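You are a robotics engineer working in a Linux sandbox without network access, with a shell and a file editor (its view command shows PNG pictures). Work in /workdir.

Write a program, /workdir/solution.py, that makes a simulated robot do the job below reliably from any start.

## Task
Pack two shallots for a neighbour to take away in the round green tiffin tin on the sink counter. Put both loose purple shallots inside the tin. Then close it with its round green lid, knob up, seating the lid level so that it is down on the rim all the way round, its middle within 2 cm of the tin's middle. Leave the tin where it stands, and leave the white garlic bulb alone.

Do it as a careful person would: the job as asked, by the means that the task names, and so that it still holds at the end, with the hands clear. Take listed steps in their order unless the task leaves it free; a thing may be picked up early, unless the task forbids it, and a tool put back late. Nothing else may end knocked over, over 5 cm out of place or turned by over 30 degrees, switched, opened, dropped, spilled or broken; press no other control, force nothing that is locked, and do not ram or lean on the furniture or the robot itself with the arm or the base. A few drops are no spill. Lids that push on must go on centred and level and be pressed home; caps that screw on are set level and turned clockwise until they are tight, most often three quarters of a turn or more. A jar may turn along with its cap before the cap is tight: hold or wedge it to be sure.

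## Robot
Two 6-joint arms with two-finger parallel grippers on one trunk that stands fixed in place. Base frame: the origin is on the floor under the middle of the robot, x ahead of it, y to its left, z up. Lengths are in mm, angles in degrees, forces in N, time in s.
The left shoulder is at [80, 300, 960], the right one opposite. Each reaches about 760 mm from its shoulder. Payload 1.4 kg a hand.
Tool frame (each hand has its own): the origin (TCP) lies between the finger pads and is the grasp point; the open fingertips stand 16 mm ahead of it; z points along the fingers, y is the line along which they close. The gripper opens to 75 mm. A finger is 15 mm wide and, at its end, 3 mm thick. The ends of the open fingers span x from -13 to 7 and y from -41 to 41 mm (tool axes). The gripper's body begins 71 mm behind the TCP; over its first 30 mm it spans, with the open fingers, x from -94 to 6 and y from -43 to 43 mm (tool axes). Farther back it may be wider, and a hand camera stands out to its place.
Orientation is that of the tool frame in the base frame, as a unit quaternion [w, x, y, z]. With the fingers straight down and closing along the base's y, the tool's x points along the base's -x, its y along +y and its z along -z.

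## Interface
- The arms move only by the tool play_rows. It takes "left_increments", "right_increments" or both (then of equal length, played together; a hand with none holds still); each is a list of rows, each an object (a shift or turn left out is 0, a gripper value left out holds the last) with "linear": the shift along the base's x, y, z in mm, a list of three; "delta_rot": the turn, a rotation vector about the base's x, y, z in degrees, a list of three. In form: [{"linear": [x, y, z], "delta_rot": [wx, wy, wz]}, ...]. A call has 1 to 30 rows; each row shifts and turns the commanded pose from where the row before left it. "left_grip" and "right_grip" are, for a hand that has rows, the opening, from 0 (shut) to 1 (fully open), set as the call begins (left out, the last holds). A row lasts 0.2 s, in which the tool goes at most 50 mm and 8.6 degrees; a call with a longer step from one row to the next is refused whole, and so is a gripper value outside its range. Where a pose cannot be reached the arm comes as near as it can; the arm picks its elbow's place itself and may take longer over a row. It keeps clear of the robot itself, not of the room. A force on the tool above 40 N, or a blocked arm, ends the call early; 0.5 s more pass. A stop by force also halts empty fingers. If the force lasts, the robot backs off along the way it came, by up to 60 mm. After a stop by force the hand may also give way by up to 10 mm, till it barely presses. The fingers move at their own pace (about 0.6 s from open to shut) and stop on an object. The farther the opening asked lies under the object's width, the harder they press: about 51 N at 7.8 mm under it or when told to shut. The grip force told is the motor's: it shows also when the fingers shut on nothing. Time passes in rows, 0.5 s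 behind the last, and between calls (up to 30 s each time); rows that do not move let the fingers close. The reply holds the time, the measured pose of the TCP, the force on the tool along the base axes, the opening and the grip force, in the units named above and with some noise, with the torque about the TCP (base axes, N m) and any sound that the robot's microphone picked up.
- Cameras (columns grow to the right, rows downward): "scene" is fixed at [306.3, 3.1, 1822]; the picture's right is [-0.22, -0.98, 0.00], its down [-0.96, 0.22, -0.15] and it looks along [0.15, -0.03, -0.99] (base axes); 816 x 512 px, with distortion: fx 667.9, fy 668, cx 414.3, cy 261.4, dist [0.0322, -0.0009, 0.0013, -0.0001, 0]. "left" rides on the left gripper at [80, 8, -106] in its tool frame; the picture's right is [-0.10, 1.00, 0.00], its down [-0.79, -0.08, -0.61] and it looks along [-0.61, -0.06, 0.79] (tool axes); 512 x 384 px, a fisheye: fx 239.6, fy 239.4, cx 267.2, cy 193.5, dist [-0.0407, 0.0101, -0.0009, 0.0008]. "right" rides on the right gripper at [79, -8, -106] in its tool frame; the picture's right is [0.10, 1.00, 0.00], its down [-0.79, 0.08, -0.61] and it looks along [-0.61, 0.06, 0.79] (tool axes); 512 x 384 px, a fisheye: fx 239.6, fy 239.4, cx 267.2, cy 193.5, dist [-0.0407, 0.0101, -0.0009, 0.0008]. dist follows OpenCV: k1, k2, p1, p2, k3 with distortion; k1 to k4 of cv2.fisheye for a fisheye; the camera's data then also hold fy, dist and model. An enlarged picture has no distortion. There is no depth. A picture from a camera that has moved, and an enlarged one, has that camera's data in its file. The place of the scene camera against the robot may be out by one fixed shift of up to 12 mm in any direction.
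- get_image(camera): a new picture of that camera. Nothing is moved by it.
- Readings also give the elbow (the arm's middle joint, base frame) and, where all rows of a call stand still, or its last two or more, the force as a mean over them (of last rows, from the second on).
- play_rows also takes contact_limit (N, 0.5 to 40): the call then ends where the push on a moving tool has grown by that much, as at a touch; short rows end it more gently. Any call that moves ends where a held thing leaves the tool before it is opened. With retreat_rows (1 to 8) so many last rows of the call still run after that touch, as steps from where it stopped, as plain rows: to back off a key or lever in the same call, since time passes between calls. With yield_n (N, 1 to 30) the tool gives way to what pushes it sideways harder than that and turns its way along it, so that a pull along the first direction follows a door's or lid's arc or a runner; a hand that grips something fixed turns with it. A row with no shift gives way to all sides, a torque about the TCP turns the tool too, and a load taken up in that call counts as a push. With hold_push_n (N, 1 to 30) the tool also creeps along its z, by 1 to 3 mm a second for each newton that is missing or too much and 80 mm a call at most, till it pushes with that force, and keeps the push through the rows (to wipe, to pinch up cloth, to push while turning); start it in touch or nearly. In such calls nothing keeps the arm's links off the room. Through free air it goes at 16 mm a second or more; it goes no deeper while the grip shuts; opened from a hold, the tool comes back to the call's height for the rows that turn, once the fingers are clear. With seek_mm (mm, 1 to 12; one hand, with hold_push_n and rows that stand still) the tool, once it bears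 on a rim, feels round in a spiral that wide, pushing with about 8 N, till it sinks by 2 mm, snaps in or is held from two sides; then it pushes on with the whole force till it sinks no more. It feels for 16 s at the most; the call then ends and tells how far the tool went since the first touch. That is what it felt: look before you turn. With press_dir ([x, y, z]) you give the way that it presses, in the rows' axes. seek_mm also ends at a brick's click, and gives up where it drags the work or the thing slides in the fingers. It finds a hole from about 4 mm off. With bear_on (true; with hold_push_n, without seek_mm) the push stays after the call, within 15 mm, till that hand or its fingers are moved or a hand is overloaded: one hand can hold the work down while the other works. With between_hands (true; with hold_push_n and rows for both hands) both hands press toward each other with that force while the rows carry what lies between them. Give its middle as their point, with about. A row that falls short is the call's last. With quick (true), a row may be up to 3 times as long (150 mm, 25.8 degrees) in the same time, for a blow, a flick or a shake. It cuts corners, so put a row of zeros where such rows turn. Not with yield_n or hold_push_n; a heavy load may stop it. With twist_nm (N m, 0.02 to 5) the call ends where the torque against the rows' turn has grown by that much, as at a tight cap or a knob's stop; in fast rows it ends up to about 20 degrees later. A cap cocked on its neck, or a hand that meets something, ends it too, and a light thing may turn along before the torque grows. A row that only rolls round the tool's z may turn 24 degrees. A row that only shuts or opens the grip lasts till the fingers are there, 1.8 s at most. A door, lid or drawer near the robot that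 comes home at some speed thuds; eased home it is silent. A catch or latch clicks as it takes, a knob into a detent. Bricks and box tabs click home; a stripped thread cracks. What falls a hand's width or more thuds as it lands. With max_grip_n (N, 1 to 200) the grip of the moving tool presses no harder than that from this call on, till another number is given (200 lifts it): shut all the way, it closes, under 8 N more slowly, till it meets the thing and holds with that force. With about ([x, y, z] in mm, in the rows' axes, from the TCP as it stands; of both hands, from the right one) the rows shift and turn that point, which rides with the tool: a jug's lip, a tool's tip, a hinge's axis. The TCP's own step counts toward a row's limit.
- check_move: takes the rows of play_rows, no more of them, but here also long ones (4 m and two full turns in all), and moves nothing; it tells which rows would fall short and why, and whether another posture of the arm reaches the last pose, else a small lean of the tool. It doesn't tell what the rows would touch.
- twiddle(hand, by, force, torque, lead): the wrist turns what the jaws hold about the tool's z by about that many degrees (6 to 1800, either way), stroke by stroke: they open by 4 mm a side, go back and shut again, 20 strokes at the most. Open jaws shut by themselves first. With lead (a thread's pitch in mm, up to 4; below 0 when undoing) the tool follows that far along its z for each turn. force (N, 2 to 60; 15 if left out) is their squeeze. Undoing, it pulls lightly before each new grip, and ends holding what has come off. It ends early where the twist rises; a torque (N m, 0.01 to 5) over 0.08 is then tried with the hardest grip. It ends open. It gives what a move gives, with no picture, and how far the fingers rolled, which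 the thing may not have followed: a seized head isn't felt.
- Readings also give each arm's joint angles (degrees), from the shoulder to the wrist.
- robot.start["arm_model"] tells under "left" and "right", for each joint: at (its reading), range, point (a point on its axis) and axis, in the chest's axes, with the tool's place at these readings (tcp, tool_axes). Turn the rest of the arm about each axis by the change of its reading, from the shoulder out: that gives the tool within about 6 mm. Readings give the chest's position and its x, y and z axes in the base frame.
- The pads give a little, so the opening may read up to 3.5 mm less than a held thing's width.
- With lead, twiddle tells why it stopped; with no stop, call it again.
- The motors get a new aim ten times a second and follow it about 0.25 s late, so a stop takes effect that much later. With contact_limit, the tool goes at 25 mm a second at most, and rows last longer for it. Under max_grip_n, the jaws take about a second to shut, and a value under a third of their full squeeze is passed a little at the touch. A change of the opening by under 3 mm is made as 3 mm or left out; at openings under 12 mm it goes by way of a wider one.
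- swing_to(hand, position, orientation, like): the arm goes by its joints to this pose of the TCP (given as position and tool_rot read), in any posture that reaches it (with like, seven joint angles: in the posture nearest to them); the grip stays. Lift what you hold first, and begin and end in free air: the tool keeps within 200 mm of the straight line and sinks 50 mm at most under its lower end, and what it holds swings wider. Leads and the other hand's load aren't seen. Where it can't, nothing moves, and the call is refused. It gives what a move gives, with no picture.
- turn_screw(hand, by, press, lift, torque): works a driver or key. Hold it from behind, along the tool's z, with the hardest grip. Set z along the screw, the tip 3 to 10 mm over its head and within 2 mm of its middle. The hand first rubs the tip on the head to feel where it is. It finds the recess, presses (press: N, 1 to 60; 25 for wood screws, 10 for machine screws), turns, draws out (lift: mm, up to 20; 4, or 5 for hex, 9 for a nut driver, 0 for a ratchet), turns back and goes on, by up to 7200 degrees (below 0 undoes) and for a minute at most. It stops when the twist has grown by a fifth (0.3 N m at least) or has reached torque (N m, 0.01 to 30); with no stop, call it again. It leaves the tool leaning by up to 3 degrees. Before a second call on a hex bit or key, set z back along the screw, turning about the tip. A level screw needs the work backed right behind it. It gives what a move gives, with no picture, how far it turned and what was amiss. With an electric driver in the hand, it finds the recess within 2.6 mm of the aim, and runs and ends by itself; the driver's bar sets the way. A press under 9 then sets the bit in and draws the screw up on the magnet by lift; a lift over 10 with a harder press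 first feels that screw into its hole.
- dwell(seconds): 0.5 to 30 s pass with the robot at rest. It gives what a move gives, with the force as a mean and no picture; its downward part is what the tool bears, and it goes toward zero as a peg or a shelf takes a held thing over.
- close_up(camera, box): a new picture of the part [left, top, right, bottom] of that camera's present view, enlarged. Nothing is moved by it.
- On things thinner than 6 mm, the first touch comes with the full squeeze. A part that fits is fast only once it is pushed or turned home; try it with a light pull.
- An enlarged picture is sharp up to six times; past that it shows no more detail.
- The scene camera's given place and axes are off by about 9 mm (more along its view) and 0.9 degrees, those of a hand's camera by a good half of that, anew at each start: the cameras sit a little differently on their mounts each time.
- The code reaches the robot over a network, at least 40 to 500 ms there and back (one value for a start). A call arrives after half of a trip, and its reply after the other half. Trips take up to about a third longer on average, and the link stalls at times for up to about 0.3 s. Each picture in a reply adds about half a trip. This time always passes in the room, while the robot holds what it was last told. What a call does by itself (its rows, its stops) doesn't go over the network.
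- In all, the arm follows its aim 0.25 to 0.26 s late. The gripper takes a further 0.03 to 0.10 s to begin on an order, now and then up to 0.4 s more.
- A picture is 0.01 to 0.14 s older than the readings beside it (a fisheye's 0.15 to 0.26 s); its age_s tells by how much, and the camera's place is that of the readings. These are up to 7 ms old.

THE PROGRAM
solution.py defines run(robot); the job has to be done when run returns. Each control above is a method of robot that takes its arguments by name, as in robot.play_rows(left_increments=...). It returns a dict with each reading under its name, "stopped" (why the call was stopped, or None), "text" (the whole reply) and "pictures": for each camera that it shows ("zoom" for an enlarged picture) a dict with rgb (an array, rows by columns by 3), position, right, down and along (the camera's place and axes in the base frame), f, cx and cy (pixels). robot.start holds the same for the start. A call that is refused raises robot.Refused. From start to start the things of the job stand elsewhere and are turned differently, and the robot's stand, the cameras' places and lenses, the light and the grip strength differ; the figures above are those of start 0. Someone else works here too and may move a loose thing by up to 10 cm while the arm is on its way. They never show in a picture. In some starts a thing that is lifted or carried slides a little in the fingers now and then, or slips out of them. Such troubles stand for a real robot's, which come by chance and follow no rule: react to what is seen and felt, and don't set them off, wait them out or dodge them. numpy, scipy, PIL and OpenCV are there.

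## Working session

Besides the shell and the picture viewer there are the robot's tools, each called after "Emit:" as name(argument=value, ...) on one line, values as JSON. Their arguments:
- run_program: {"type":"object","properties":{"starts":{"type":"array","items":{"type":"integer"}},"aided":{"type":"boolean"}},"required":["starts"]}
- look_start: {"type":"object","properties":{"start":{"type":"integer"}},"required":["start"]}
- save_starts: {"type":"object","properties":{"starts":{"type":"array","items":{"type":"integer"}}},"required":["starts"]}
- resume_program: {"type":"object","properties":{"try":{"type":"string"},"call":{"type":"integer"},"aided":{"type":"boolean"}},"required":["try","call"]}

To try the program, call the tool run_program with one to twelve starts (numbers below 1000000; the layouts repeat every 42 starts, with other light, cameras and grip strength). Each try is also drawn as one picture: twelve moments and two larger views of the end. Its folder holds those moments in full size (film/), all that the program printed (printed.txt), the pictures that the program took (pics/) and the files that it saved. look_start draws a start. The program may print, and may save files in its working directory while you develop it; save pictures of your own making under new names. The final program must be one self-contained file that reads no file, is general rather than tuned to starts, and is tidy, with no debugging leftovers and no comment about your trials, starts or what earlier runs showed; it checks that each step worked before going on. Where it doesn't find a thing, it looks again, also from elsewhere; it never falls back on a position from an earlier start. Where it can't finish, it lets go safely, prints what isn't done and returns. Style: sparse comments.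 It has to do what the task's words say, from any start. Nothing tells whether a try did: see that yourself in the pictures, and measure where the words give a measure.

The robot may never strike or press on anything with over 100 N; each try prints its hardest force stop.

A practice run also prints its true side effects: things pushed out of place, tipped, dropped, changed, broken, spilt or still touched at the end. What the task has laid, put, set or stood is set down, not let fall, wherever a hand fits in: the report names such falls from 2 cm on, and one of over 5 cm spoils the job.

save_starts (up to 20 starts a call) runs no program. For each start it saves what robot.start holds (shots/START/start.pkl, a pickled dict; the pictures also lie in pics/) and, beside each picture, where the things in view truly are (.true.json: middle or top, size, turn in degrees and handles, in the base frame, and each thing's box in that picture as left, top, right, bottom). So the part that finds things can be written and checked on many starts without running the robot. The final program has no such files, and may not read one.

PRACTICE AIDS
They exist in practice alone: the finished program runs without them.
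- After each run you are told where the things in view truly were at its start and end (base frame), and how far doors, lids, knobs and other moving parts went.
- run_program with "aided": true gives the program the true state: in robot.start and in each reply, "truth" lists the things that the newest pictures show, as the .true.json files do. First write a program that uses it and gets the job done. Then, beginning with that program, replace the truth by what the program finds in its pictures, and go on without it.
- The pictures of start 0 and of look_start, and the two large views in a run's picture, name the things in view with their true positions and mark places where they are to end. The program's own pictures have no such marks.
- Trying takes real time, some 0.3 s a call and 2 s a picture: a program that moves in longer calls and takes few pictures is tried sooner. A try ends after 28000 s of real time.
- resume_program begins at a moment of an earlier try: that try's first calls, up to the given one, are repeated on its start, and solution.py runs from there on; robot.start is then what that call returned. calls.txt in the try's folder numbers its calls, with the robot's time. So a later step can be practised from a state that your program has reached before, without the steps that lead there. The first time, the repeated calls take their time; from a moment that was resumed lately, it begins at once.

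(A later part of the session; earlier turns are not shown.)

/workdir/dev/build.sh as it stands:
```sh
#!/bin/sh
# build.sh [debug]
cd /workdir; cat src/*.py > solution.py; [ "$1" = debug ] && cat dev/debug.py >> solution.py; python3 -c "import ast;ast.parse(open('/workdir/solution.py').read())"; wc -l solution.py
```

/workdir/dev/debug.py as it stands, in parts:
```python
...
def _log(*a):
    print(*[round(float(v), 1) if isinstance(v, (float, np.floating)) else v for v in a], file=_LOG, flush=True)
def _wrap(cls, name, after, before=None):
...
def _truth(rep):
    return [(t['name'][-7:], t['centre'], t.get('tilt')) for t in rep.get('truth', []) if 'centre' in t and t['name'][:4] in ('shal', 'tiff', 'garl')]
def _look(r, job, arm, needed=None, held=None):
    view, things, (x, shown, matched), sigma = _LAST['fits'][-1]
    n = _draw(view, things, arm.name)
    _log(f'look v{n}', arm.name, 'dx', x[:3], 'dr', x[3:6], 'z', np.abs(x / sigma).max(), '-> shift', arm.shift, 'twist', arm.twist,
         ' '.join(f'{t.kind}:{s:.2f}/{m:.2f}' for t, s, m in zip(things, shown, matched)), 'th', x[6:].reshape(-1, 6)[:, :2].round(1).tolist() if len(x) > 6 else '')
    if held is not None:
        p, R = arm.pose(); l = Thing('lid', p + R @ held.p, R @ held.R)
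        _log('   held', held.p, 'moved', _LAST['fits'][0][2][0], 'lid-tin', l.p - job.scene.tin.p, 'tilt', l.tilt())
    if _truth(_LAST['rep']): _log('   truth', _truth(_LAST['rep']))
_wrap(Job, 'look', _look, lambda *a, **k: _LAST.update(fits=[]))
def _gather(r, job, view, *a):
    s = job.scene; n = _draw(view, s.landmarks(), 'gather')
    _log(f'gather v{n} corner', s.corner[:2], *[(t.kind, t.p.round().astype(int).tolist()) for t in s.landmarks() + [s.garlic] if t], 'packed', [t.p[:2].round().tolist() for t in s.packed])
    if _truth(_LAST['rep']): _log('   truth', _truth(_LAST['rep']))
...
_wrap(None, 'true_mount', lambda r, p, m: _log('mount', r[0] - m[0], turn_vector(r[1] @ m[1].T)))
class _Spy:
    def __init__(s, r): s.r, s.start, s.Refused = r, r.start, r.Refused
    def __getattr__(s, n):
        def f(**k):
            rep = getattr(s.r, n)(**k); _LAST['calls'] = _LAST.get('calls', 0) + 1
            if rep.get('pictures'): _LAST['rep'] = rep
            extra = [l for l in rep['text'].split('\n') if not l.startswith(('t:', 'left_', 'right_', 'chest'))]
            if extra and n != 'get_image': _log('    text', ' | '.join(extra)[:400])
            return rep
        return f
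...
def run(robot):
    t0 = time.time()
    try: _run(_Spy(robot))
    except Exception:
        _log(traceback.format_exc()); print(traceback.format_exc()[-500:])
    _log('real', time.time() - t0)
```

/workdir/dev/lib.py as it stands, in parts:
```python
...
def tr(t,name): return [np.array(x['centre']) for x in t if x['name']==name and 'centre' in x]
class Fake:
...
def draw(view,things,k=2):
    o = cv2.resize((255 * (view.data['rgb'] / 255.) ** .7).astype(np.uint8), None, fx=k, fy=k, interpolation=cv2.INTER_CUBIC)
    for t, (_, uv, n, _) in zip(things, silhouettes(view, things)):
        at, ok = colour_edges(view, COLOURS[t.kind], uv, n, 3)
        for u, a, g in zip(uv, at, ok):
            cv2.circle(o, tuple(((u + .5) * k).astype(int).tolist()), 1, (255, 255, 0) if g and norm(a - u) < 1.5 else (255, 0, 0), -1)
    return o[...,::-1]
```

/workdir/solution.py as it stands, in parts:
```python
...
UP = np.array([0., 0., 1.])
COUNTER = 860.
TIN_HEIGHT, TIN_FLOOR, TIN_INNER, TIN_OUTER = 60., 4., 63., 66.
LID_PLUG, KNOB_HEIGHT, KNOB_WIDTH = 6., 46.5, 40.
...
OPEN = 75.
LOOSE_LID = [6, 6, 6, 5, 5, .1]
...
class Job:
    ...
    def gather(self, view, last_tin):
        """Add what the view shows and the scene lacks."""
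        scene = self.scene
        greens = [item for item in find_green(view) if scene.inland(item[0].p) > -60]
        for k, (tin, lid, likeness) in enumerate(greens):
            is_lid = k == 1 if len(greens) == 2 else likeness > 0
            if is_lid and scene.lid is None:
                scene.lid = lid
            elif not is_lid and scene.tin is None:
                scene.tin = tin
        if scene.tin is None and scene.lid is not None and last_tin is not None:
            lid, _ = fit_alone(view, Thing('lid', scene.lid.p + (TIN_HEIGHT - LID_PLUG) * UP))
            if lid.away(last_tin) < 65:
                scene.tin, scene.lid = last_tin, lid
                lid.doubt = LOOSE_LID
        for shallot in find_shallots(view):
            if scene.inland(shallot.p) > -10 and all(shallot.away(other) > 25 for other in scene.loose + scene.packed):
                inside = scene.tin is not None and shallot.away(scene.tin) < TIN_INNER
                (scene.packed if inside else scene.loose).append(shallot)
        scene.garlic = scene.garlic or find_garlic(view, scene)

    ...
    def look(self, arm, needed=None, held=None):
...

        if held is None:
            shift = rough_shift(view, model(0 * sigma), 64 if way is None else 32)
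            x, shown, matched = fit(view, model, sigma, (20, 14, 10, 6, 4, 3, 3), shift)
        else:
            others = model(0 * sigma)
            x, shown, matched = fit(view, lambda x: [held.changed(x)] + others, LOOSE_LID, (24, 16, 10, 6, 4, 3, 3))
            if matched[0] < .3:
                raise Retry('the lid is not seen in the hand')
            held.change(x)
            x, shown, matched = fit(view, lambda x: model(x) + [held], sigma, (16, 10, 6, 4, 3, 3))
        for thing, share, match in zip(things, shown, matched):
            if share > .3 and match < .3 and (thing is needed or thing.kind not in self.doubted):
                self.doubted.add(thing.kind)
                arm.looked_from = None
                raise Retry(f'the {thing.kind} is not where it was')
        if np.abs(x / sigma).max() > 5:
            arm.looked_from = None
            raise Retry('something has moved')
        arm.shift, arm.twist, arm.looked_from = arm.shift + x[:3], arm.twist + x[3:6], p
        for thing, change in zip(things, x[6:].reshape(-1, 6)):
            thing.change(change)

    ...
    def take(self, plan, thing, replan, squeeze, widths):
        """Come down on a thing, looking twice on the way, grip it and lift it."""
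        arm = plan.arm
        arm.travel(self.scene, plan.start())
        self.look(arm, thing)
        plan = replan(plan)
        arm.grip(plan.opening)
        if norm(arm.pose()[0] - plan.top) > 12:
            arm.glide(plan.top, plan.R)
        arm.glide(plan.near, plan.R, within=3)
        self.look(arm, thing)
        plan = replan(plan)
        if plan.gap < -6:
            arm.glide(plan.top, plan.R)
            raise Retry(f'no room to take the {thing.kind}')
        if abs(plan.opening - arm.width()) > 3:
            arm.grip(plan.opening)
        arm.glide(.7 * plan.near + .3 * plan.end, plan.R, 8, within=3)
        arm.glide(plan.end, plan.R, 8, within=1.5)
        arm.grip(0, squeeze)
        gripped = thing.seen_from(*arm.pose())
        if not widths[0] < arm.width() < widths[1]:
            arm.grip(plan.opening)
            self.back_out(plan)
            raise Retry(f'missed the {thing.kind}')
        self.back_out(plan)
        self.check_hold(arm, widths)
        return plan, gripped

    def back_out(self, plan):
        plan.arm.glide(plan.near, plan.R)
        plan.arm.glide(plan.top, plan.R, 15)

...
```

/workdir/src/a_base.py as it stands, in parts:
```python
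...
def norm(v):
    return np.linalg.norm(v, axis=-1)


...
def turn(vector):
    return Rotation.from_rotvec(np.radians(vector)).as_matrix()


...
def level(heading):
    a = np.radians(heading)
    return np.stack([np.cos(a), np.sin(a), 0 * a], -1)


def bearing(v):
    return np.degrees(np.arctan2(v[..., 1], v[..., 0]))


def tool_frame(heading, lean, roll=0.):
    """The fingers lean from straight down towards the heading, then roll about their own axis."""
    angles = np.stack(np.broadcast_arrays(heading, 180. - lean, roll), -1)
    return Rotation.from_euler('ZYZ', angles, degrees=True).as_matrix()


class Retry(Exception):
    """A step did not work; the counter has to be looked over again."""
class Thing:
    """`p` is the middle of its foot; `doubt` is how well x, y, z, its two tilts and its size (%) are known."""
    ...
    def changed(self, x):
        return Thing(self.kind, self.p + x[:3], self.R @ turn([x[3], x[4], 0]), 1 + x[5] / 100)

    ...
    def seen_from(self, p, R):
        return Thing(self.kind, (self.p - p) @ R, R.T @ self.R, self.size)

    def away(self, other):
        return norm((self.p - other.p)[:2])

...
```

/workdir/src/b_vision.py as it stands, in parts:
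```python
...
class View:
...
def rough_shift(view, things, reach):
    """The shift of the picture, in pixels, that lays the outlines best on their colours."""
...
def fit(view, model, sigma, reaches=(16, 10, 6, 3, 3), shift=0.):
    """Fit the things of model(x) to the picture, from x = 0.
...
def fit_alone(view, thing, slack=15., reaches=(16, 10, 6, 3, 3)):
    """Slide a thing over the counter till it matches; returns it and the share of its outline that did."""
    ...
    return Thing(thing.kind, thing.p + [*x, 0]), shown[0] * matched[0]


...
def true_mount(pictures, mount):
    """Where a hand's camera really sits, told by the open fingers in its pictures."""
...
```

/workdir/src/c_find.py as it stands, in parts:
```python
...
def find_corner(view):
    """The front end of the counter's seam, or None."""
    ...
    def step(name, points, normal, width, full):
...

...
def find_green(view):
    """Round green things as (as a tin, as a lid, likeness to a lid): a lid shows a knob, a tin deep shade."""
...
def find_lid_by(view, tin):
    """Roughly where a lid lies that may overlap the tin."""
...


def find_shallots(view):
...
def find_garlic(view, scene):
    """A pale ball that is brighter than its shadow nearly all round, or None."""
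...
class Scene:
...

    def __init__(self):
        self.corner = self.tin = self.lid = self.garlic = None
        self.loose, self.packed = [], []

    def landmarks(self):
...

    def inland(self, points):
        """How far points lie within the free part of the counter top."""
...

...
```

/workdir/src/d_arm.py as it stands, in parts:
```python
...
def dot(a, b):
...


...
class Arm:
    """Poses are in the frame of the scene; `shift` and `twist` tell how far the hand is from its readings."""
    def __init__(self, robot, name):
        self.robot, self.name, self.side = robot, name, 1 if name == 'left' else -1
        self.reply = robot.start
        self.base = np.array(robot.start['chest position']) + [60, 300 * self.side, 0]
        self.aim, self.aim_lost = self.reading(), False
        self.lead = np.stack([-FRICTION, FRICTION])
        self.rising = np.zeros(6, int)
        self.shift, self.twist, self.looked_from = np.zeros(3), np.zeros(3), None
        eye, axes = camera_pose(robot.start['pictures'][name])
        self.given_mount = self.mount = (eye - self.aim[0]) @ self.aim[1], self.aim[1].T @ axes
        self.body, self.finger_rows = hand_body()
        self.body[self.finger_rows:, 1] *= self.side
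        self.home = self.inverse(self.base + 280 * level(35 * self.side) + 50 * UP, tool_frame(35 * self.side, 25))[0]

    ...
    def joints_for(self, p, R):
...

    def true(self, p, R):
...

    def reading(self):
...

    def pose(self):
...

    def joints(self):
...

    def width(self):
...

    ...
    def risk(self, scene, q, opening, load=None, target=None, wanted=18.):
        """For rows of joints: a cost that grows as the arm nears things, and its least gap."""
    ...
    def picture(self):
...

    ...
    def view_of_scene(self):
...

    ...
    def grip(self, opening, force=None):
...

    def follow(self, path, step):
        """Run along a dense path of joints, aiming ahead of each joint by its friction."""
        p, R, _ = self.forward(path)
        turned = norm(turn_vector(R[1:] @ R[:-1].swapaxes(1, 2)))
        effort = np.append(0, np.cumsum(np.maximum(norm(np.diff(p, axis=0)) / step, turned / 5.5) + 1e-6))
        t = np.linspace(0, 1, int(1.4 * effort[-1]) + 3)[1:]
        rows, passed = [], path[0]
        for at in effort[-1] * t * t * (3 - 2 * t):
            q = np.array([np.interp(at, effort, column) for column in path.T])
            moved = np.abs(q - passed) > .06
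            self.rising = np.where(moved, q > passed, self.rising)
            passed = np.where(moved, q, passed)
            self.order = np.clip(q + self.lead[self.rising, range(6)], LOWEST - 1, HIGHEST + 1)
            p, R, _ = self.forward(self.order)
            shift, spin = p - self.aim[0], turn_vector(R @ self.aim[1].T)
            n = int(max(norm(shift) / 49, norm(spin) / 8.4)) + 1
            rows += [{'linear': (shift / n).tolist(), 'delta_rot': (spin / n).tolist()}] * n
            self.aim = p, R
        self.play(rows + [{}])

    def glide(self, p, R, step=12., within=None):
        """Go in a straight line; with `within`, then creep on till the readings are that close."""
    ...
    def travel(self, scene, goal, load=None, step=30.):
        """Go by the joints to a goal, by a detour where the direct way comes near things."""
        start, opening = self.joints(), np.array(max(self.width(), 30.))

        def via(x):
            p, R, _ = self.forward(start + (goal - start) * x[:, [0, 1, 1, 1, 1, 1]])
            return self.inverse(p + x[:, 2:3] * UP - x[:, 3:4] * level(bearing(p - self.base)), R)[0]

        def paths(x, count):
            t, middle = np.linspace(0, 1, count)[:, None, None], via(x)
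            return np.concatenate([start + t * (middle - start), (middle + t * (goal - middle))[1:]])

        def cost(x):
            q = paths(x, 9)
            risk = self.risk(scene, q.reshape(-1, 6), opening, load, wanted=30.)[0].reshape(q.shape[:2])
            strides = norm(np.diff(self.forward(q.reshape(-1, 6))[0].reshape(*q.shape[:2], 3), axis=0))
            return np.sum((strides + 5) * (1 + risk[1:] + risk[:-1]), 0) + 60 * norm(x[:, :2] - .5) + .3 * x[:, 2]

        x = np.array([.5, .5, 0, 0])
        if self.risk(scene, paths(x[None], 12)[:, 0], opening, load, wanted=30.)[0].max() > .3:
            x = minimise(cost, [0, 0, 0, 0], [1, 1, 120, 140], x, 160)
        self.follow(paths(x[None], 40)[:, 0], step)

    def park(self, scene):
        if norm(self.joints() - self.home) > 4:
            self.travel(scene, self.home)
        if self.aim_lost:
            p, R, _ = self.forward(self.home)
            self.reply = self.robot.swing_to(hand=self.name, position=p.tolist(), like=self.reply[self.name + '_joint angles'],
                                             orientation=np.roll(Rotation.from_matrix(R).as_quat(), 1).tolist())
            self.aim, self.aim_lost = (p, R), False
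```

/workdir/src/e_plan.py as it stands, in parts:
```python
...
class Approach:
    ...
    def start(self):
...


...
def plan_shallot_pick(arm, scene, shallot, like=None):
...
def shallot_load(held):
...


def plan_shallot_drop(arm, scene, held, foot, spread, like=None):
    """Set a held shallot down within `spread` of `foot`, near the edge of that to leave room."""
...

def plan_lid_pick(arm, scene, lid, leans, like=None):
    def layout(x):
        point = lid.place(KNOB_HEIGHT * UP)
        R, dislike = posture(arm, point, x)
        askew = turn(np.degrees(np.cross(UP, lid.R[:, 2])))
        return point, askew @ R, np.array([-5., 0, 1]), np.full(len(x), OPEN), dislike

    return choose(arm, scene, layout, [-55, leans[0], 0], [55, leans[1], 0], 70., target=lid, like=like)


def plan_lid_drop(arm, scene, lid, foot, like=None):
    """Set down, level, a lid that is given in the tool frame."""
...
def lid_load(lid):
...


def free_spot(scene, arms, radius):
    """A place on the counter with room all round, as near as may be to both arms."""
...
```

```bash
cd /workdir; cat > src/f_job.py <<'E'
# ---------------------------------------------------------------- the job

SQUEEZE = {'shallot': 18., 'lid': 45.}
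WIDTHS = {'shallot': (22., 44.), 'lid': (KNOB_WIDTH - 6, KNOB_WIDTH + 4)}
LID_LEANS = (42., 62.)


def rim_gap(lid, tin):
    """The widest gap between a lid and the tin's rim."""
    return lid.p[2] - tin.p[2] - SEAT[2] + TIN_INNER * np.sin(np.radians(lid.tilt()))


class Job:
    def __init__(self, robot):
        self.robot, self.scene = robot, Scene()
        self.arms = [Arm(robot, 'left'), Arm(robot, 'right')]
        self.doubted, self.put_in = set(), []
        self.filled = self.lid_handled = False

    # -- looking

    def get_ready(self):
        for arm in self.arms:
            p, R = arm.pose()
            arm.glide(p + 70 * UP, R, 20)
            pictures = [self.robot.start['pictures'][arm.name], arm.picture()]
            arm.follow(np.linspace(arm.joints(), arm.home, 40), 30)
            arm.mount = true_mount(pictures + [arm.picture()], arm.given_mount)
        return True

    def lookout(self, arm, point, short, height=170., lean=32.):
        """Hold the hand high up, so far short of a point."""
        for other in self.arms:
            if other is not arm:
                other.park(self.scene)
        heading = bearing(point - arm.base)
        radius = np.clip(norm((point - arm.base)[:2]) - short, 300, 470 + 5 * (lean - 32))
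        p = np.append((arm.base + radius * level(heading))[:2], COUNTER + height)
        arm.travel(self.scene, arm.joints_for(p, tool_frame(heading, lean))[0])

    def views(self):
        """Pictures of the counter: from above, then from the hands at several places."""
        yield View(self.robot.get_image(camera='scene')['pictures']['scene'])
        for own_side in (False, True):
            for arm in self.arms:
                tin = self.scene.tin
                if own_side:
                    self.lookout(arm, arm.base + 600 * level(-10 * arm.side), 200)
                else:
                    self.lookout(arm, np.array([560., 0, COUNTER]) if tin is None else tin.p, 10)
                yield arm.view_of_scene()

    def gather(self, view, last_tin):
        """Add what the view shows and the scene lacks."""
        scene = self.scene
        if scene.corner is None:
            scene.corner = find_corner(view)
            if scene.corner is None:
                return
        if scene.tin is None or scene.lid is None:
            greens = [item for item in find_green(view) if scene.inland(item[0].p) > -60]
            if self.lid_handled and (len(greens) < 2 or greens[0][0].away(greens[1][1]) < 150):
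                scene.tin, scene.lid = last_tin, find_lid_by(view, last_tin)
            for k, (tin, lid, likeness) in enumerate(greens):
                if k == 1 if len(greens) == 2 else likeness > 0:
                    scene.lid = scene.lid or lid
                else:
                    scene.tin = scene.tin or tin
        for shallot in find_shallots(view):
            inside = scene.tin is not None and shallot.away(scene.tin) < TIN_INNER
            known = scene.packed if inside else scene.loose
            apart = 25 if view.data.get('model') != 'fisheye' else 28 if inside else 60
            if scene.inland(shallot.p) > -10 and all(shallot.away(other) > apart for other in known):
                known.append(shallot)
        scene.garlic = scene.garlic or find_garlic(view, scene)

    def survey(self):
        """Look the counter over anew, till the tin, the lid and both shallots are found."""
        for arm in self.arms:
            arm.park(self.scene)
        last = self.scene
        self.scene = scene = Scene(last.corner)
        for view in self.views():
            self.gather(view, last.tin)
            if scene.tin and scene.lid and (self.filled or len(scene.loose + scene.packed) >= 2):
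                break
        if not (scene.tin and scene.lid):
            self.scene = last
            raise Retry('the tin or its lid is not found')
        if len(scene.loose) + len(self.put_in) == 2:
            unseen = sorted(self.put_in, key=lambda a: min((a.away(b) for b in scene.packed), default=0))
            scene.packed += unseen[len(scene.packed):]
        if self.lid_handled:
            self.inspect_lid()
        for arm in self.arms:
            if arm.looked_from is None:
                self.lookout(arm, scene.tin.p, 200)
                self.look(arm, scene.tin)

    def match(self, arm, view, things, held=None):
        """Fit the hand's error and the things' places to a picture from the hand."""
        p, R = arm.reading()
        way = None if arm.looked_from is None else norm(p - arm.looked_from)
        sigma = [16.] * 3 + [4.] * 3 if way is None else [min(1.5 + .03 * way, 7)] * 3 + [min(.4 + .005 * way, 1.5)] * 3
        sigma = np.concatenate([sigma] + [t.doubt for t in things])

        def model(x):
            hand = arm.true(p + x[:3], R)[0], R @ turn(arm.twist + x[3:6])
            return [t.changed(c).seen_from(*hand) for t, c in zip(things, x[6:].reshape(-1, 6))]

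        others = model(0 * sigma)
        if held is None:
            x, shown, matched = fit(view, model, sigma, (20, 14, 10, 6, 4, 3, 3),
                                    rough_shift(view, others, 64 if way is None else 32))
        else:
            x, _, matched = fit(view, lambda x: [held.changed(x)] + others, LOOSE_LID, (24, 16, 10, 6, 4, 3, 3))
            if matched[0] < .3:
                raise Retry('the lid is not seen in the hand')
            held.change(x)
            x, shown, matched = fit(view, lambda x: model(x) + [held], sigma, (16, 10, 6, 4, 3, 3))
        return x, np.abs(x / sigma).max(), shown, matched

    def look(self, arm, needed=None, held=None):
        """Correct the hand's error and the things' places, or find that something has been moved."""
        things = self.scene.landmarks()
        x, surprise, shown, matched = self.match(arm, arm.view(), things, held)
        for thing, share, match in zip(things, shown, matched):
            if share > .3 and match < .3 and (thing is needed or thing.kind not in self.doubted):
                self.doubted.add(thing.kind)
                arm.looked_from = None
                raise Retry(f'the {thing.kind} is not where it was')
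        if surprise > 5:
            arm.looked_from = None
            raise Retry('something has moved')
        arm.shift, arm.twist, arm.looked_from = arm.shift + x[:3], arm.twist + x[3:6], arm.reading()[0]
        for thing, change in zip(things, x[6:].reshape(-1, 6)):
            thing.change(change)

    def inspect_lid(self):
        """From close by, try the ways in which the lid may have come to rest: on the tin, flat, or propped up."""
        scene = self.scene
        spot = scene.lid.p * [1, 1, 0] + COUNTER * UP
        arm = min(self.arms, key=lambda arm: norm(spot - arm.base))
        self.lookout(arm, spot, 95, 140, 42)
        guesses = [Thing('lid', spot + SEAT)]
        if scene.lid.away(scene.tin) > 25:
            guesses += [Thing('lid', spot)] + [
                Thing('lid', spot + LID_RADIUS * np.sin(np.radians(tilt)) * UP, turn(tilt * level(heading)))
                for tilt in (15, 30) for heading in range(0, 360, 60)]
        view, best = arm.view(), 0
        for lid in guesses:
            lid.doubt = [12, 12, 8, 7, 7, .1]
            x, _, shown, matched = self.match(arm, view, [scene.tin, lid])
            if matched[1] * np.dot(shown, matched) > best:
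                best, scene.lid = matched[1] * np.dot(shown, matched), lid
                lid.change(x[12:])
        scene.lid.doubt = LOOSE_LID
        self.look(arm, scene.lid)

    # -- handling

    def come_down(self, plan, thing, replan):
        """Bring the open hand round a thing, looking twice on the way."""
        arm = plan.arm
        for other in self.arms:
            if other is not arm:
                other.park(self.scene)
        arm.travel(self.scene, plan.start())
        self.look(arm, thing)
        plan = arm.approach = replan(plan)
        arm.open(plan.opening)
        if norm(arm.pose()[0] - plan.top) > 12:
            arm.glide(plan.top, plan.R)
        arm.glide(plan.near, plan.R, within=3)
        self.look(arm, thing)
        plan = arm.approach = replan(plan)
        if plan.gap < -12:
            arm.misses += 1
            raise Retry(f'no room to take the {thing.kind}')
        arm.open(plan.opening)
        arm.glide(.7 * plan.near + .3 * plan.end, plan.R, 8, within=3)
        arm.glide(plan.end, plan.R, 8, within=1.5)
        return plan

    def take(self, plan, thing, replan):
        """Grip a thing and lift it; returns the approach that was used and the thing in the tool frame."""
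        plan = self.come_down(plan, thing, replan)
        arm = plan.arm
        arm.grip(0, SQUEEZE[thing.kind])
        gripped = thing.seen_from(*arm.pose())
        if not WIDTHS[thing.kind][0] < arm.width() < WIDTHS[thing.kind][1]:
            arm.open(plan.opening)
            arm.misses += 1
            raise Retry(f'missed the {thing.kind}')
        arm.origin = plan, thing.kind, arm.shift, arm.twist
        self.scene.remove(thing)
        self.lid_handled |= thing.kind == 'lid'
        arm.back_out()
        self.check_hold(arm)
        return plan, gripped

    def check_hold(self, arm):
        kind = arm.origin[1]
        if not WIDTHS[kind][0] < arm.width() < WIDTHS[kind][1]:
            raise Retry(f'the {kind} has slipped')

    def let_go(self, plan):
        plan.arm.open(plan.opening)
        plan.arm.origin = None
        plan.arm.back_out()

    def set_down(self, plan):
        arm = plan.arm
        arm.approach = plan
        arm.glide(plan.top, plan.R, within=4)
        arm.glide(plan.near, plan.R, 10, within=3)
        arm.glide(plan.end, plan.R, 8)
        self.check_hold(arm)
        self.let_go(plan)

    def clear_hands(self):
        """Rise clear of the things; what a hand still holds is set back where it stood."""
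        for arm in self.arms:
            arm.back_out()
            if arm.origin and arm.width() > 12:
                plan, kind, arm.shift, arm.twist = arm.origin
                load = shallot_load(plan.held) if kind == 'shallot' else lid_load(Thing('lid', plan.end - KNOB_HEIGHT * UP).seen_from(plan.end, plan.R))
                arm.travel(self.scene, plan.start(), load, 18)
                arm.approach = plan
                arm.glide(plan.near, plan.R, 10, within=3)
                arm.glide(plan.end, plan.R, 8)
                self.let_go(plan)
            arm.origin = None
            arm.open(OPEN)

    def pack_shallot(self):
        scene = self.scene

        def plan_drop(arm, held, like=None):
            return plan_shallot_drop(arm, scene, held, scene.tin.p + TIN_FLOOR * UP, 42, like)

        drops = {arm: plan_drop(arm, np.array([0., 0, 8])) for arm in self.arms}
        picks = [min((plan_shallot_pick(arm, scene, shallot) for arm in self.arms),
                     key=lambda plan: plan.cost + min(drops[plan.arm].cost, 40) + 3 * plan.arm.misses)
                 for shallot in scene.loose]
        plan, shallot = max(zip(picks, scene.loose), key=lambda item: drops[item[0].arm].cost)
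        plan, _ = self.take(plan, shallot, lambda like: plan_shallot_pick(plan.arm, scene, shallot, like))
        arm, held = plan.arm, plan.held
        drop = plan_drop(arm, held)
        if drop.gap < -8 and drop.gap < max(other.gap for other in drops.values()) - 6:
            drop = plan_shallot_drop(arm, scene, held, free_spot(scene, self.arms, 45), 0)
            arm.travel(scene, drop.start(), shallot_load(held), 20)
            return self.set_down(drop)
        arm.travel(scene, drop.start(), shallot_load(held), 20)
        self.check_hold(arm)
        self.look(arm, scene.tin)
        drop = plan_drop(arm, held, drop)
        self.set_down(drop)
        self.put_in.append(Thing('shallot', np.append((drop.end + drop.R @ held)[:2], COUNTER)))

    def put_lid_on(self):
        scene, lid = self.scene, self.scene.lid
        options = []
        for arm in self.arms:
            over_tin = plan_lid_pick(arm, scene, Thing('lid', scene.tin.p + SEAT), LID_LEANS, target=lid)
            leans = over_tin.x[1], LID_LEANS[1]
            plan = plan_lid_pick(arm, scene, lid, leans)
            options.append((plan.cost + min(over_tin.cost, 40) + 3 * arm.misses, plan, leans))
        _, plan, leans = min(options, key=lambda option: option[0])
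        arm = plan.arm
        _, held = self.take(plan, lid, lambda like: plan_lid_pick(arm, scene, lid, leans, like))
        self.look(arm, held=held)
        drop = plan_lid_drop(arm, scene, held, scene.tin.p + SEAT)
        if drop.gap < -15:
            drop = plan_lid_drop(arm, scene, held, free_spot(scene, self.arms, LID_RADIUS))
            arm.travel(scene, drop.start(), lid_load(held), 18)
            return self.set_down(drop)
        arm.travel(scene, drop.start(), lid_load(held), 18)
        self.let_go(self.lower_lid(drop, held))

    def lower_lid(self, drop, held):
        """Centre and level the lid just over the tin by sight, and let it down till it sits on the rim."""
        arm, tin = drop.arm, self.scene.tin

        def measure():
            self.check_hold(arm)
            self.look(arm, tin, held)
            p, R = arm.pose()
            arm.approach = plan_lid_drop(arm, self.scene, held, tin.p + SEAT, drop)
            return Thing('lid', p + R @ held.p, R @ held.R)

        def lower(height, step, within):
            arm.glide(arm.approach.end + height * UP, arm.approach.R, step, within)
            return measure()

        measure()
        lower(26, 8, 2)
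        for _ in range(3):
            for _ in range(3):
                lid = lower(11, 8, 1)
                if lid.away(tin) < 2 and lid.tilt() < 2:
                    break
            lid = lower(-2, 4, None)
            if lid.away(tin) < 5 and rim_gap(lid, tin) < 4:
                break
        return arm.approach

    # -- the steps

    def fill(self):
        self.survey()
        self.filled = len(self.scene.packed) >= 2
        if not self.filled:
            if not self.scene.loose:
                raise Retry('a shallot is not found')
            self.pack_shallot()
        return self.filled

    def close(self):
        self.survey()
        lid, tin = self.scene.lid, self.scene.tin
        if lid.away(tin) < 8 and abs(rim_gap(lid, tin)) < 3.5:
            return True
        self.put_lid_on()
        return False

    def withdraw(self):
        for arm in self.arms:
            arm.park(self.scene)
        return True

    def persist(self, step, tries):
        for _ in range(tries):
            try:
                self.clear_hands()
                if step():
                    return True
            except Retry as problem:
                print(f'Trying again: {problem}.')
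        return False

    def run(self):
        if not (self.persist(self.get_ready, 2) and self.persist(self.fill, 10)):
            print('Not done: the shallots are not both in the tin, and the lid is not on.')
        elif not self.persist(self.close, 7):
            print('Not done: the lid is not seen to be seated.')
        else:
            print('Done: both shallots are in the tin and the lid is seated.')
        self.persist(self.withdraw, 3)


def run(robot):
    Job(robot).run()
E
python3 - <<'E'
def sub(p,a,b):
    s=open(p).read(); assert s.count(a)==1,(p,a,s.count(a)); open(p,'w').write(s.replace(a,b))
p='src/c_find.py'
sub(p,"""    def __init__(self):
        self.corner = self.tin = self.lid = self.garlic = None
        self.loose, self.packed = [], []
""","""    def __init__(self, corner=None):
        self.corner, self.tin, self.lid, self.garlic = corner, None, None, None
        self.loose, self.packed = [], []

    def remove(self, thing):
        self.lid = None if thing is self.lid else self.lid
        self.loose = [other for other in self.loose if other is not thing]
""")
p='src/d_arm.py'
sub(p,"""        self.shift, self.twist, self.looked_from = np.zeros(3), np.zeros(3), None
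""","""        self.shift, self.twist, self.looked_from = np.zeros(3), np.zeros(3), None
        self.approach, self.origin, self.misses = None, None, 0
""")
sub(p,"""    def follow(self, path, step):""","""    def open(self, opening):
        if abs(opening - self.width()) > 3:
            self.grip(opening)

    def follow(self, path, step):""")
sub(p,"""        if self.risk(scene, paths(x[None], 12)[:, 0], opening, load, wanted=30.)[0].max() > .3:""","""        if scene.corner is not None and self.risk(scene, paths(x[None], 12)[:, 0], opening, load, wanted=30.)[0].max() > .3:""")
sub(p,"""    def park(self, scene):""","""    def back_out(self):
        \"\"\"Leave by the way of the present approach.\"\"\"
        plan = self.approach
        if plan is not None:
            if self.pose()[0][2] < plan.near[2] - 5:
                self.glide(plan.near, plan.R)
            self.glide(plan.top, plan.R, 15)
            self.approach = None

    def park(self, scene):""")
p='src/e_plan.py'
sub(p,"def plan_lid_pick(arm, scene, lid, leans, like=None):","def plan_lid_pick(arm, scene, lid, leans, like=None, target=None):")
sub(p,"70., target=lid, like=like)","70., target=target or lid, like=like)")
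s=open('dev/debug.py').read()
s=s.replace("""            extra = [l for l in rep['text'].split('\\n') if not l.startswith(('t:', 'left_', 'right_', 'chest'))]""","""            _LAST['real'] = _LAST.get('real', 0) + time.time() - t0
            extra = [l for l in rep['text'].split('\\n') if not l.startswith(('t:', 'left_', 'right_', 'chest')) and 'joints allow' not in l]""")
s=s.replace("            rep = getattr(s.r, n)(**k);","            t0 = time.time(); rep = getattr(s.r, n)(**k);")
s=s.replace("_log('real', time.time() - t0)","_log('real', time.time() - t0, 'in calls', _LAST['real'], 'cpu', time.process_time())")
s=s.replace("    if _truth(_LAST['rep']): _log('   truth', _truth(_LAST['rep']))\n_wrap(Job, 'look'","    elif job.lid_handled and job.scene.lid is not None: l = job.scene.lid; _log('   LID-tin', l.p - job.scene.tin.p, 'tilt', l.tilt(), 'gap', rim_gap(l, job.scene.tin))\n    if _truth(_LAST['rep']): _log('   truth', _truth(_LAST['rep']))\n_wrap(Job, 'look'")
s=s.replace("'lid-tin', l.p - job.scene.tin.p, 'tilt', l.tilt())","'lid-tin', l.p - job.scene.tin.p, 'tilt', l.tilt(), 'gap', rim_gap(l, job.scene.tin))")
s=s.replace("_log(f'gather v{n} corner', s.corner[:2],","_log(f'gather v{n} corner', s.corner,")
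s=s.replace("class _Spy:","""for _n in ('fill', 'close', 'clear_hands'): _wrap(Job, _n, lambda r, *a, _n=_n: _log('==', _n, r) if _n != 'clear_hands' else None)
class _Spy:""")
open('dev/debug.py','w').write(s)
E
cat > dev/v3.py <<'E'
exec(open('/workdir/dev/lib.py').read())
bad=0;E=[];t0=time.time()
for i in range(60):
    s,t=load(i);v=View(s['pictures']['scene'])
    j=Job(Fake(s)); j.gather(v,None); sc=j.scene
    tin,lid=tr(t,'tiffin tin')[0],tr(t,'tiffin lid')[0]
    if not(sc.tin and sc.lid) or len(sc.loose)!=2: print(i,'missing',sc.tin,sc.lid,len(sc.loose)); continue
    e=(sc.tin.p-tin)[:2]; d=(sc.lid.p-lid)[:2]-e
    E.append([*e,*d])
    if norm(d)>12: print(i,e,d)
print(np.percentile(E,[0,10,50,90,100],axis=0),time.time()-t0)
E
python3 dev/v3.py; sh dev/build.sh debug
```

```text
53 missing <__main__.Thing object at 0x7f1a89be03d0> <__main__.Thing object at 0x7f1a89be02f0> 3
[[-21.99 -25.44  -7.15  -4.84]
 [ -8.08  -8.64  -2.31  -2.8 ]
 [  3.5    2.08   0.45   0.83]
 [ 14.74  13.34   3.75   4.57]
 [ 33.31  29.11   6.04  10.13]] 25.406201124191284
1270 solution.py
```

```bash
cd /workdir; cat > dev/v4.py <<'E'
exec(open('/workdir/dev/lib.py').read())
s,t=load(53);v=View(s['pictures']['scene'])
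j=Job(Fake(s)); j.gather(v,None); sc=j.scene
print([(x.p,fit_alone(v,x,8.,(3,))[1]) for x in sc.loose],tr(t,'shallot'),sc.corner)
cv2.imwrite('/tmp/m.jpg',draw(v,sc.landmarks(),2))
E
python3 dev/v4.py
```

```text
[(array([ 511.06, -147.46,  860.  ]), np.float64(0.7692307692307693)), (array([657.73,  98.53, 860.  ]), np.float64(0.6923076923076923)), (array([ 535.51, -155.94,  860.  ]), np.float64(0.23076923076923078))] [array([647.,  88., 880.]), array([ 503., -148.,  881.])] [428.5  77.  860. ]
```

View /tmp/m.jpg

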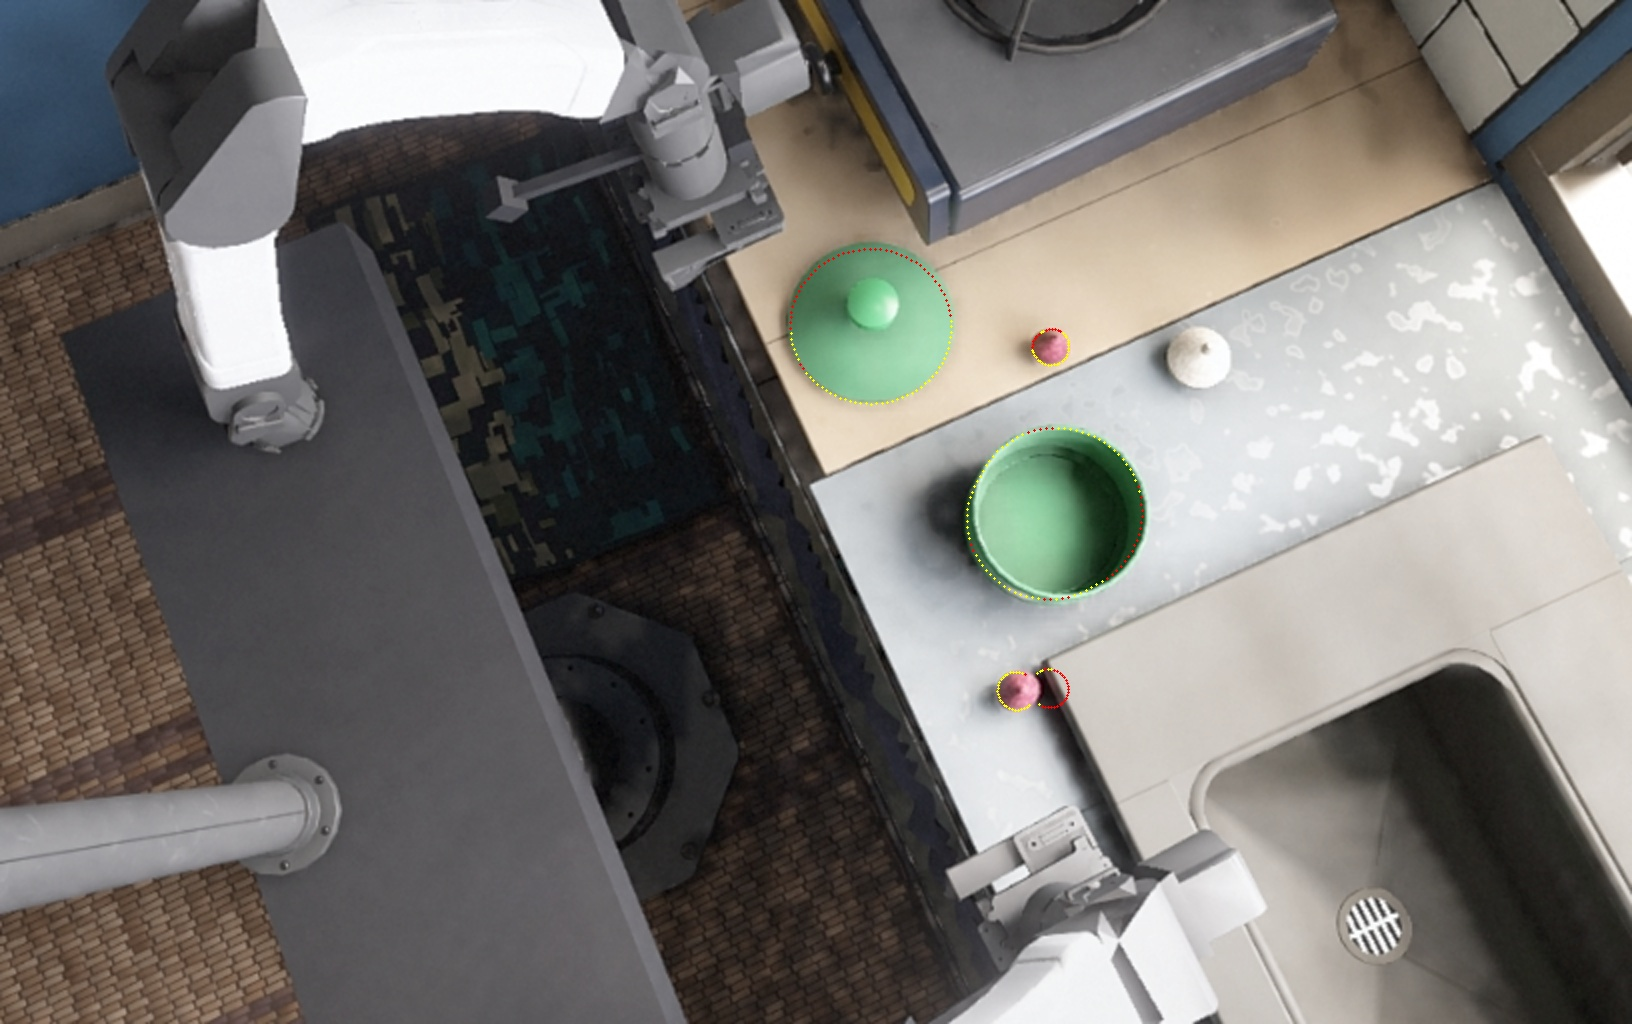

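Emit:
run_program(starts=[0,1,2,5], aided=true)

```text
start 0: the program ran to its end; ended at 220 s after 99 calls; force stops 0; side effects: none; picture: runs/009_start0/film.png
truly, at the start (base frame, mm): shallot middle [634.0, 95.0, 880.0], turned 75.0 degrees; tiffin top [561.0, -110.0, 864.0], turned 62.0 degrees; shallot middle [508.0, -247.0, 881.0], turned 38.0 degrees; tiffin lid middle [482.0, 104.0, 888.0], turned -179.0 degrees; tiffin tin middle [561.0, -110.0, 890.0], turned 62.0 degrees; right stove knob middle [564.0, 303.0, 932.0], turned to -0.0 degrees (shut 0.0, open 160.0)
truly, at the end (base frame, mm): shallot middle [562.0, -111.0, 884.0], turned 67.0 degrees; tiffin top [561.0, -110.0, 864.0], turned 62.0 degrees; shallot middle [592.0, -97.0, 884.0], turned 58.0 degrees; tiffin lid middle [559.0, -111.0, 943.0], turned 158.0 degrees; tiffin tin middle [561.0, -110.0, 890.0], turned 62.0 degrees; right stove knob middle [564.0, 303.0, 932.0], turned to -0.0 degrees (shut 0.0, open 160.0)
truly, parts that move: right stove knob turns from 0 (shut) to 160 (open) degrees: -0 at the start, -0 to -0 on the way, -0 at the end; left stove knob turns from 0 (shut) to 160 (open) degrees: -0 at the start, -0 to -0 on the way, -0 at the end
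Done: both shallots are in the tin and the lid is seated.

start 1: the program ran to its end; ended at 329 s after 156 calls; force stops 0; side effects: none; picture: runs/009_start1/film.png
truly, at the start (base frame, mm): shallot middle [669.0, 88.0, 880.0], turned -63.0 degrees; tiffin top [483.0, -41.0, 864.0], turned 77.0 degrees; shallot middle [512.0, -161.0, 881.0], turned 164.0 degrees; tiffin lid middle [496.0, 169.0, 888.0], turned 21.0 degrees; tiffin tin middle [483.0, -41.0, 890.0], turned 77.0 degrees; right stove knob middle [564.0, 353.0, 932.0], turned to -0.0 degrees (shut 0.0, open 160.0); garlic bulb middle [750.0, 30.0, 884.0], turned -90.0 degrees
truly, at the end (base frame, mm): shallot middle [497.0, -51.0, 884.0], turned -90.0 degrees; tiffin top [482.0, -41.0, 864.0], turned 77.0 degrees; shallot middle [477.0, -3.0, 877.0], turned 145.0 degrees; tiffin lid middle [482.0, -43.0, 943.0], turned 3.0 degrees; tiffin tin middle [482.0, -41.0, 890.0], turned 77.0 degrees; right stove knob middle [564.0, 353.0, 932.0], turned to -0.0 degrees (shut 0.0, open 160.0)
truly, parts that move: right stove knob turns from 0 (shut) to 160 (open) degrees: -0 at the start, -0 to -0 on the way, -0 at the end; left stove knob turns from 0 (shut) to 160 (open) degrees: -0 at the start, -0 to -0 on the way, -0 at the end
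Trying again: the lid is not where it was.
Done: both shallots are in the tin and the lid is seated.

start 2: the program ran to its end; ended at 337 s after 139 calls; force stops 0; side effects: none; picture: runs/009_start2/film.png
truly, at the start (base frame, mm): shallot middle [543.0, -34.0, 880.0], turned -99.0 degrees; tiffin top [440.0, 0.0, 864.0], turned -90.0 degrees; shallot middle [454.0, -183.0, 881.0], turned 146.0 degrees; tiffin lid middle [448.0, 149.0, 888.0], turned 103.0 degrees; tiffin tin middle [440.0, 0.0, 890.0], turned -90.0 degrees; garlic bulb middle [700.0, 30.0, 884.0], turned -90.0 degrees
truly, at the end (base frame, mm): tiffin lid middle [438.0, -1.0, 943.0], turned 72.0 degrees; tiffin tin middle [440.0, 0.0, 890.0], turned -90.0 degrees; right stove knob middle [514.0, 353.0, 932.0], turned to -0.0 degrees (shut 0.0, open 160.0)
truly, parts that move: right stove knob turns from 0 (shut) to 160 (open) degrees: -0 at the start, -0 to -0 on the way, -0 at the end; left stove knob turns from 0 (shut) to 160 (open) degrees: -0 at the start, -0 to -0 on the way, -0 at the end
Trying again: the right arm stopped: stopped in row 3 (right hand): the held thing left the tool; the commanded pose is now the measured one.
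Trying again: missed the shallot.
Trying again: the lid is not where it was.
Done: both shallots are in the tin and the lid is seated.

start 5: the program ran to its end; ended at 252 s after 122 calls; force stops 0; side effects: none; picture: runs/009_start5/film.png
truly, at the start (base frame, mm): shallot middle [502.0, -45.0, 880.0], turned -93.0 degrees; tiffin top [611.0, -100.0, 864.0], turned 102.0 degrees; shallot middle [447.0, -324.0, 881.0], turned 15.0 degrees; tiffin lid middle [487.0, 90.0, 888.0], turned -90.0 degrees; tiffin tin middle [611.0, -100.0, 890.0], turned 102.0 degrees; right stove knob middle [564.0, 303.0, 932.0], turned to -0.0 degrees (shut 0.0, open 160.0); left stove knob middle [550.0, 703.0, 932.0], turned to -0.0 degrees (shut 0.0, open 160.0); garlic bulb middle [750.0, -20.0, 884.0], turned -90.0 degrees; right counter curtain fold middle [411.0, -288.0, 435.0], slid to 0.0 (shut 0.0, open 410.0)
truly, at the end (base frame, mm): shallot middle [635.0, -89.0, 884.0], turned -86.0 degrees; tiffin top [611.0, -100.0, 864.0], turned 101.0 degrees; shallot middle [599.0, -104.0, 885.0], turned 51.0 degrees; tiffin lid middle [610.0, -100.0, 943.0], turned -112.0 degrees; tiffin tin middle [611.0, -100.0, 890.0], turned 101.0 degrees; right stove knob middle [564.0, 303.0, 932.0], turned to -0.0 degrees (shut 0.0, open 160.0); left stove knob middle [550.0, 703.0, 932.0], turned to -0.0 degrees (shut 0.0, open 160.0)
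truly, parts that move: right stove knob turns from 0 (shut) to 160 (open) degrees: -0 at the start, -0 to -0 on the way, -0 at the end; left stove knob turns from 0 (shut) to 160 (open) degrees: -0 at the start, -0 to -0 on the way, -0 at the end; right counter curtain fold slides from 0 (shut) to 410 (open) mm: 0 at the start, 0 to 0 on the way, 0 at the end; sink tap lever turns from 0 (shut) to 80 (open) degrees: -0 at the start, -0 to -0 on the way, -0 at the end
Trying again: the lid is not where it was.
Trying again: the lid is not where it was.
Trying again: the lid is not where it was.
Trying again: the lid is not where it was.
Trying again: the lid is not where it was.
Trying again: the lid is not where it was.
Not done: the lid is not seen to be seated.
```

```bash
cd /workdir; tail -qn1 runs/009_start*/dbg.txt; cat > dev/brief.sh <<'E'
#!/bin/sh
grep -E "^(look|gather|==|   !!|   held|   LID|    text|  grip \(0|Trace|real|[A-Za-z]*Error)" $1/dbg.txt | sed -E 's/ +/ /g; s/ th \[.*//; s/ moved \[[^]]*\]//' | cut -c1-${2:-200}
E
sh dev/brief.sh runs/009_start5 | sed -n '14,60p'; grep -A2 "   held" runs/009_start5/dbg.txt | grep truth | sed -E "s/.*'fin lid'/lid/" | cut -c1-90
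```

```text
real 605.4 in calls 582.2 cpu 22.6
real 934.7 in calls 901.3 cpu 34.6
real 914.7 in calls 880.5 cpu 35.0
real 705.0 in calls 679.6 cpu 25.3
== fill False
gather v11 corner [421.5 25. 860. ] ('tin', [611, -96, 860]) ('lid', [485, 105, 860]) ('garlic', [756, -18, 860]) packed [[635.0, -81.0], [603.0, -91.0]]
== fill True
gather v12 corner [421.5 25. 860. ] ('tin', [611, -96, 860]) ('lid', [485, 105, 860]) ('garlic', [756, -18, 860]) packed [[635.0, -80.0], [603.0, -91.0]]
look v13 right dx [ 4.6 0.4 -1.8] dr [ 0.7 0.2 -0.6] z 1.2 -> shift [ 0.3 3.5 -7. ] twist [1.9 1.7 0.5] tin:0.35/0.74 lid:0.71/1.00
look v14 right dx [-0.6 1. -1.2] dr [-0.3 0.2 0.3] z 0.5 -> shift [-0.2 4.5 -8.2] twist [1.6 1.9 0.8] tin:0.36/0.72 lid:1.00/0.98
 grip (0, 45.0) w 38.9 40.8 at [484.5 96. 904. ] F [2.1, 2.8, -0.4]
look v15 right dx [ 0.4 -0.5 1. ] dr [ 0.1 -0. -0.1] z 0.4 -> shift [ 0.2 3.9 -7.3] twist [1.7 1.9 0.6] tin:0.40/0.75 lid:0.84/0.94
 held [27.2 0.3 34.5] lid-tin [-127. 185.4 65.6] tilt 1.4 gap 12.6
look v16 right dx [-2.2 1.5 0.9] dr [-0.5 0.2 0.5] z 0.4 -> shift [-2. 5.5 -6.3] twist [1.2 2.1 1.1] tin:0.31/0.68 lid:0.59/0.67
 held [27. 0.3 34.3] lid-tin [-8.6 1.9 96.5] tilt 1.8 gap 44.0
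look v17 right dx [-0.1 0.1 -0.3] dr [-0. 0. 0.] z 0.1 -> shift [-2.1 5.6 -6.6] twist [1.2 2.1 1.2] tin:0.31/0.71 lid:0.56/0.61
 held [27. 0.2 34.3] lid-tin [-0.4 -0.7 83.9] tilt 0.1 gap 29.5
look v18 right dx [ 0.1 0.2 -0.5] dr [-0. -0. 0.] z 0.2 -> shift [-2. 5.7 -7.1] twist [1.2 2.1 1.2] tin:0.34/0.83 lid:0.52/0.60
 held [26.9 0.4 34.3] lid-tin [ 0.7 0.8 65.8] tilt 1.6 gap 13.0
look v19 right dx [ 0. 0.1 -0.5] dr [ 0. -0. -0.] z 0.3 -> shift [-2. 5.8 -7.6] twist [1.2 2.1 1.1] tin:0.36/0.94 lid:0.52/0.55
 held [27. 0.2 34.2] lid-tin [ 0.5 0.4 56.6] tilt 0.3 gap 2.4
== close False
gather v20 corner [421.5 25. 860. ] ('tin', [609, -93, 860]) ('lid', [616, -116, 860]) ('garlic', [756, -18, 860]) packed []
 !! look the lid is not where it was
look v21 right dx [ 1. -0.3 -0.2] dr [ 0.3 -0. -0.1] z 0.3 -> shift [-2. 5.8 -7.6] twist [1.2 2.1 1.1] tin:0.66/0.66 lid:0.60/0.00
 LID-tin [ 6.1 -22.4 53.8] tilt 0.4 gap -0.3
 !! close the lid is not where it was
== close the lid is not where it was
gather v22 corner [421.5 25. 860. ] ('tin', [609, -93, 860]) ('lid', [616, -116, 860]) ('garlic', [756, -18, 860]) packed []
 !! look the lid is not where it was
look v23 right dx [6.5 3. 0.4] dr [ 0.8 2.1 -0.5] z 0.5 -> shift [-2. 5.8 -7.6] twist [1.2 2.1 1.1] tin:0.67/0.82 lid:0.55/0.02
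 LID-tin [ 7.9 -30.3 52. ] tilt 1.8 gap -0.5
 !! close the lid is not where it was
== close the lid is not where it was
gather v24 corner [421.5 25. 860. ] ('tin', [609, -93, 860]) ('lid', [616, -116, 860]) ('garlic', [756, -18, 860]) packed []
 !! look the lid is not where it was
look v25 right dx [ 8.5 2.5 -5.7] dr [-0.3 1.3 1.3] z 0.5 -> shift [-2. 5.8 -7.6] twist [1.2 2.1 1.1] tin:0.69/0.52 lid:0.38/0.03
 LID-tin [ 7. -23. -0.] tilt 0.0 gap -54.5
 !! close the lid is not where it was
== close the lid is not where it was
gather v26 corner [421.5 25. 860. ] ('tin', [609, -93, 860]) ('lid', [616, -116, 860]) ('garlic', [756, -18, 860]) packed []
 !! look the lid is not where it was
look v27 right dx [ 8.7 0.3 -6.6] dr [-1.2 1.2 2. ] z 0.5 -> shift [-2. 5.8 -7.6] twist [1.2 2.1 1.1] tin:0.71/0.51 lid:0.32/0.06
 LID-tin [ 7. -23. -0.] tilt 0.0 gap -54.5
 !! close the lid is not where it was
== close the lid is not where it was
gather v28 corner [421.5 25. 860. ] ('tin', [609, -93, 860]) ('lid', [616, -116, 860]) ('garlic', [756, -18, 860]) packed []
 !! look the lid is not where it was
look v29 right dx [ 8.3 2.1 -5.3] dr [-0.5 1.1 0.8] z 0.5 -> shift [-2. 5.8 -7.6] twist [1.2 2.1 1.1] tin:0.70/0.58 lid:0.34/0.00
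 LID-tin [ 7. -23. -0.] tilt 0.0 gap -54.5
 !! close the lid is not where it was
lid, [484.0, 85.0, 953.0], 2), ('fin tin', [611.0, -100.0, 890.0], 0), ('ic bulb', [750.0,
lid, [603.0, -97.0, 985.0], 2), ('fin tin', [611.0, -100.0, 890.0], 0), ('ic bulb', [750.0
lid, [610.0, -99.0, 972.0], 1), ('fin tin', [611.0, -100.0, 890.0], 0), ('ic bulb', [750.0
lid, [611.0, -99.0, 953.0], 1), ('fin tin', [611.0, -100.0, 890.0], 0), ('ic bulb', [750.0
lid, [610.0, -100.0, 945.0], 1), ('fin tin', [611.0, -100.0, 890.0], 0), ('ic bulb', [750.
```

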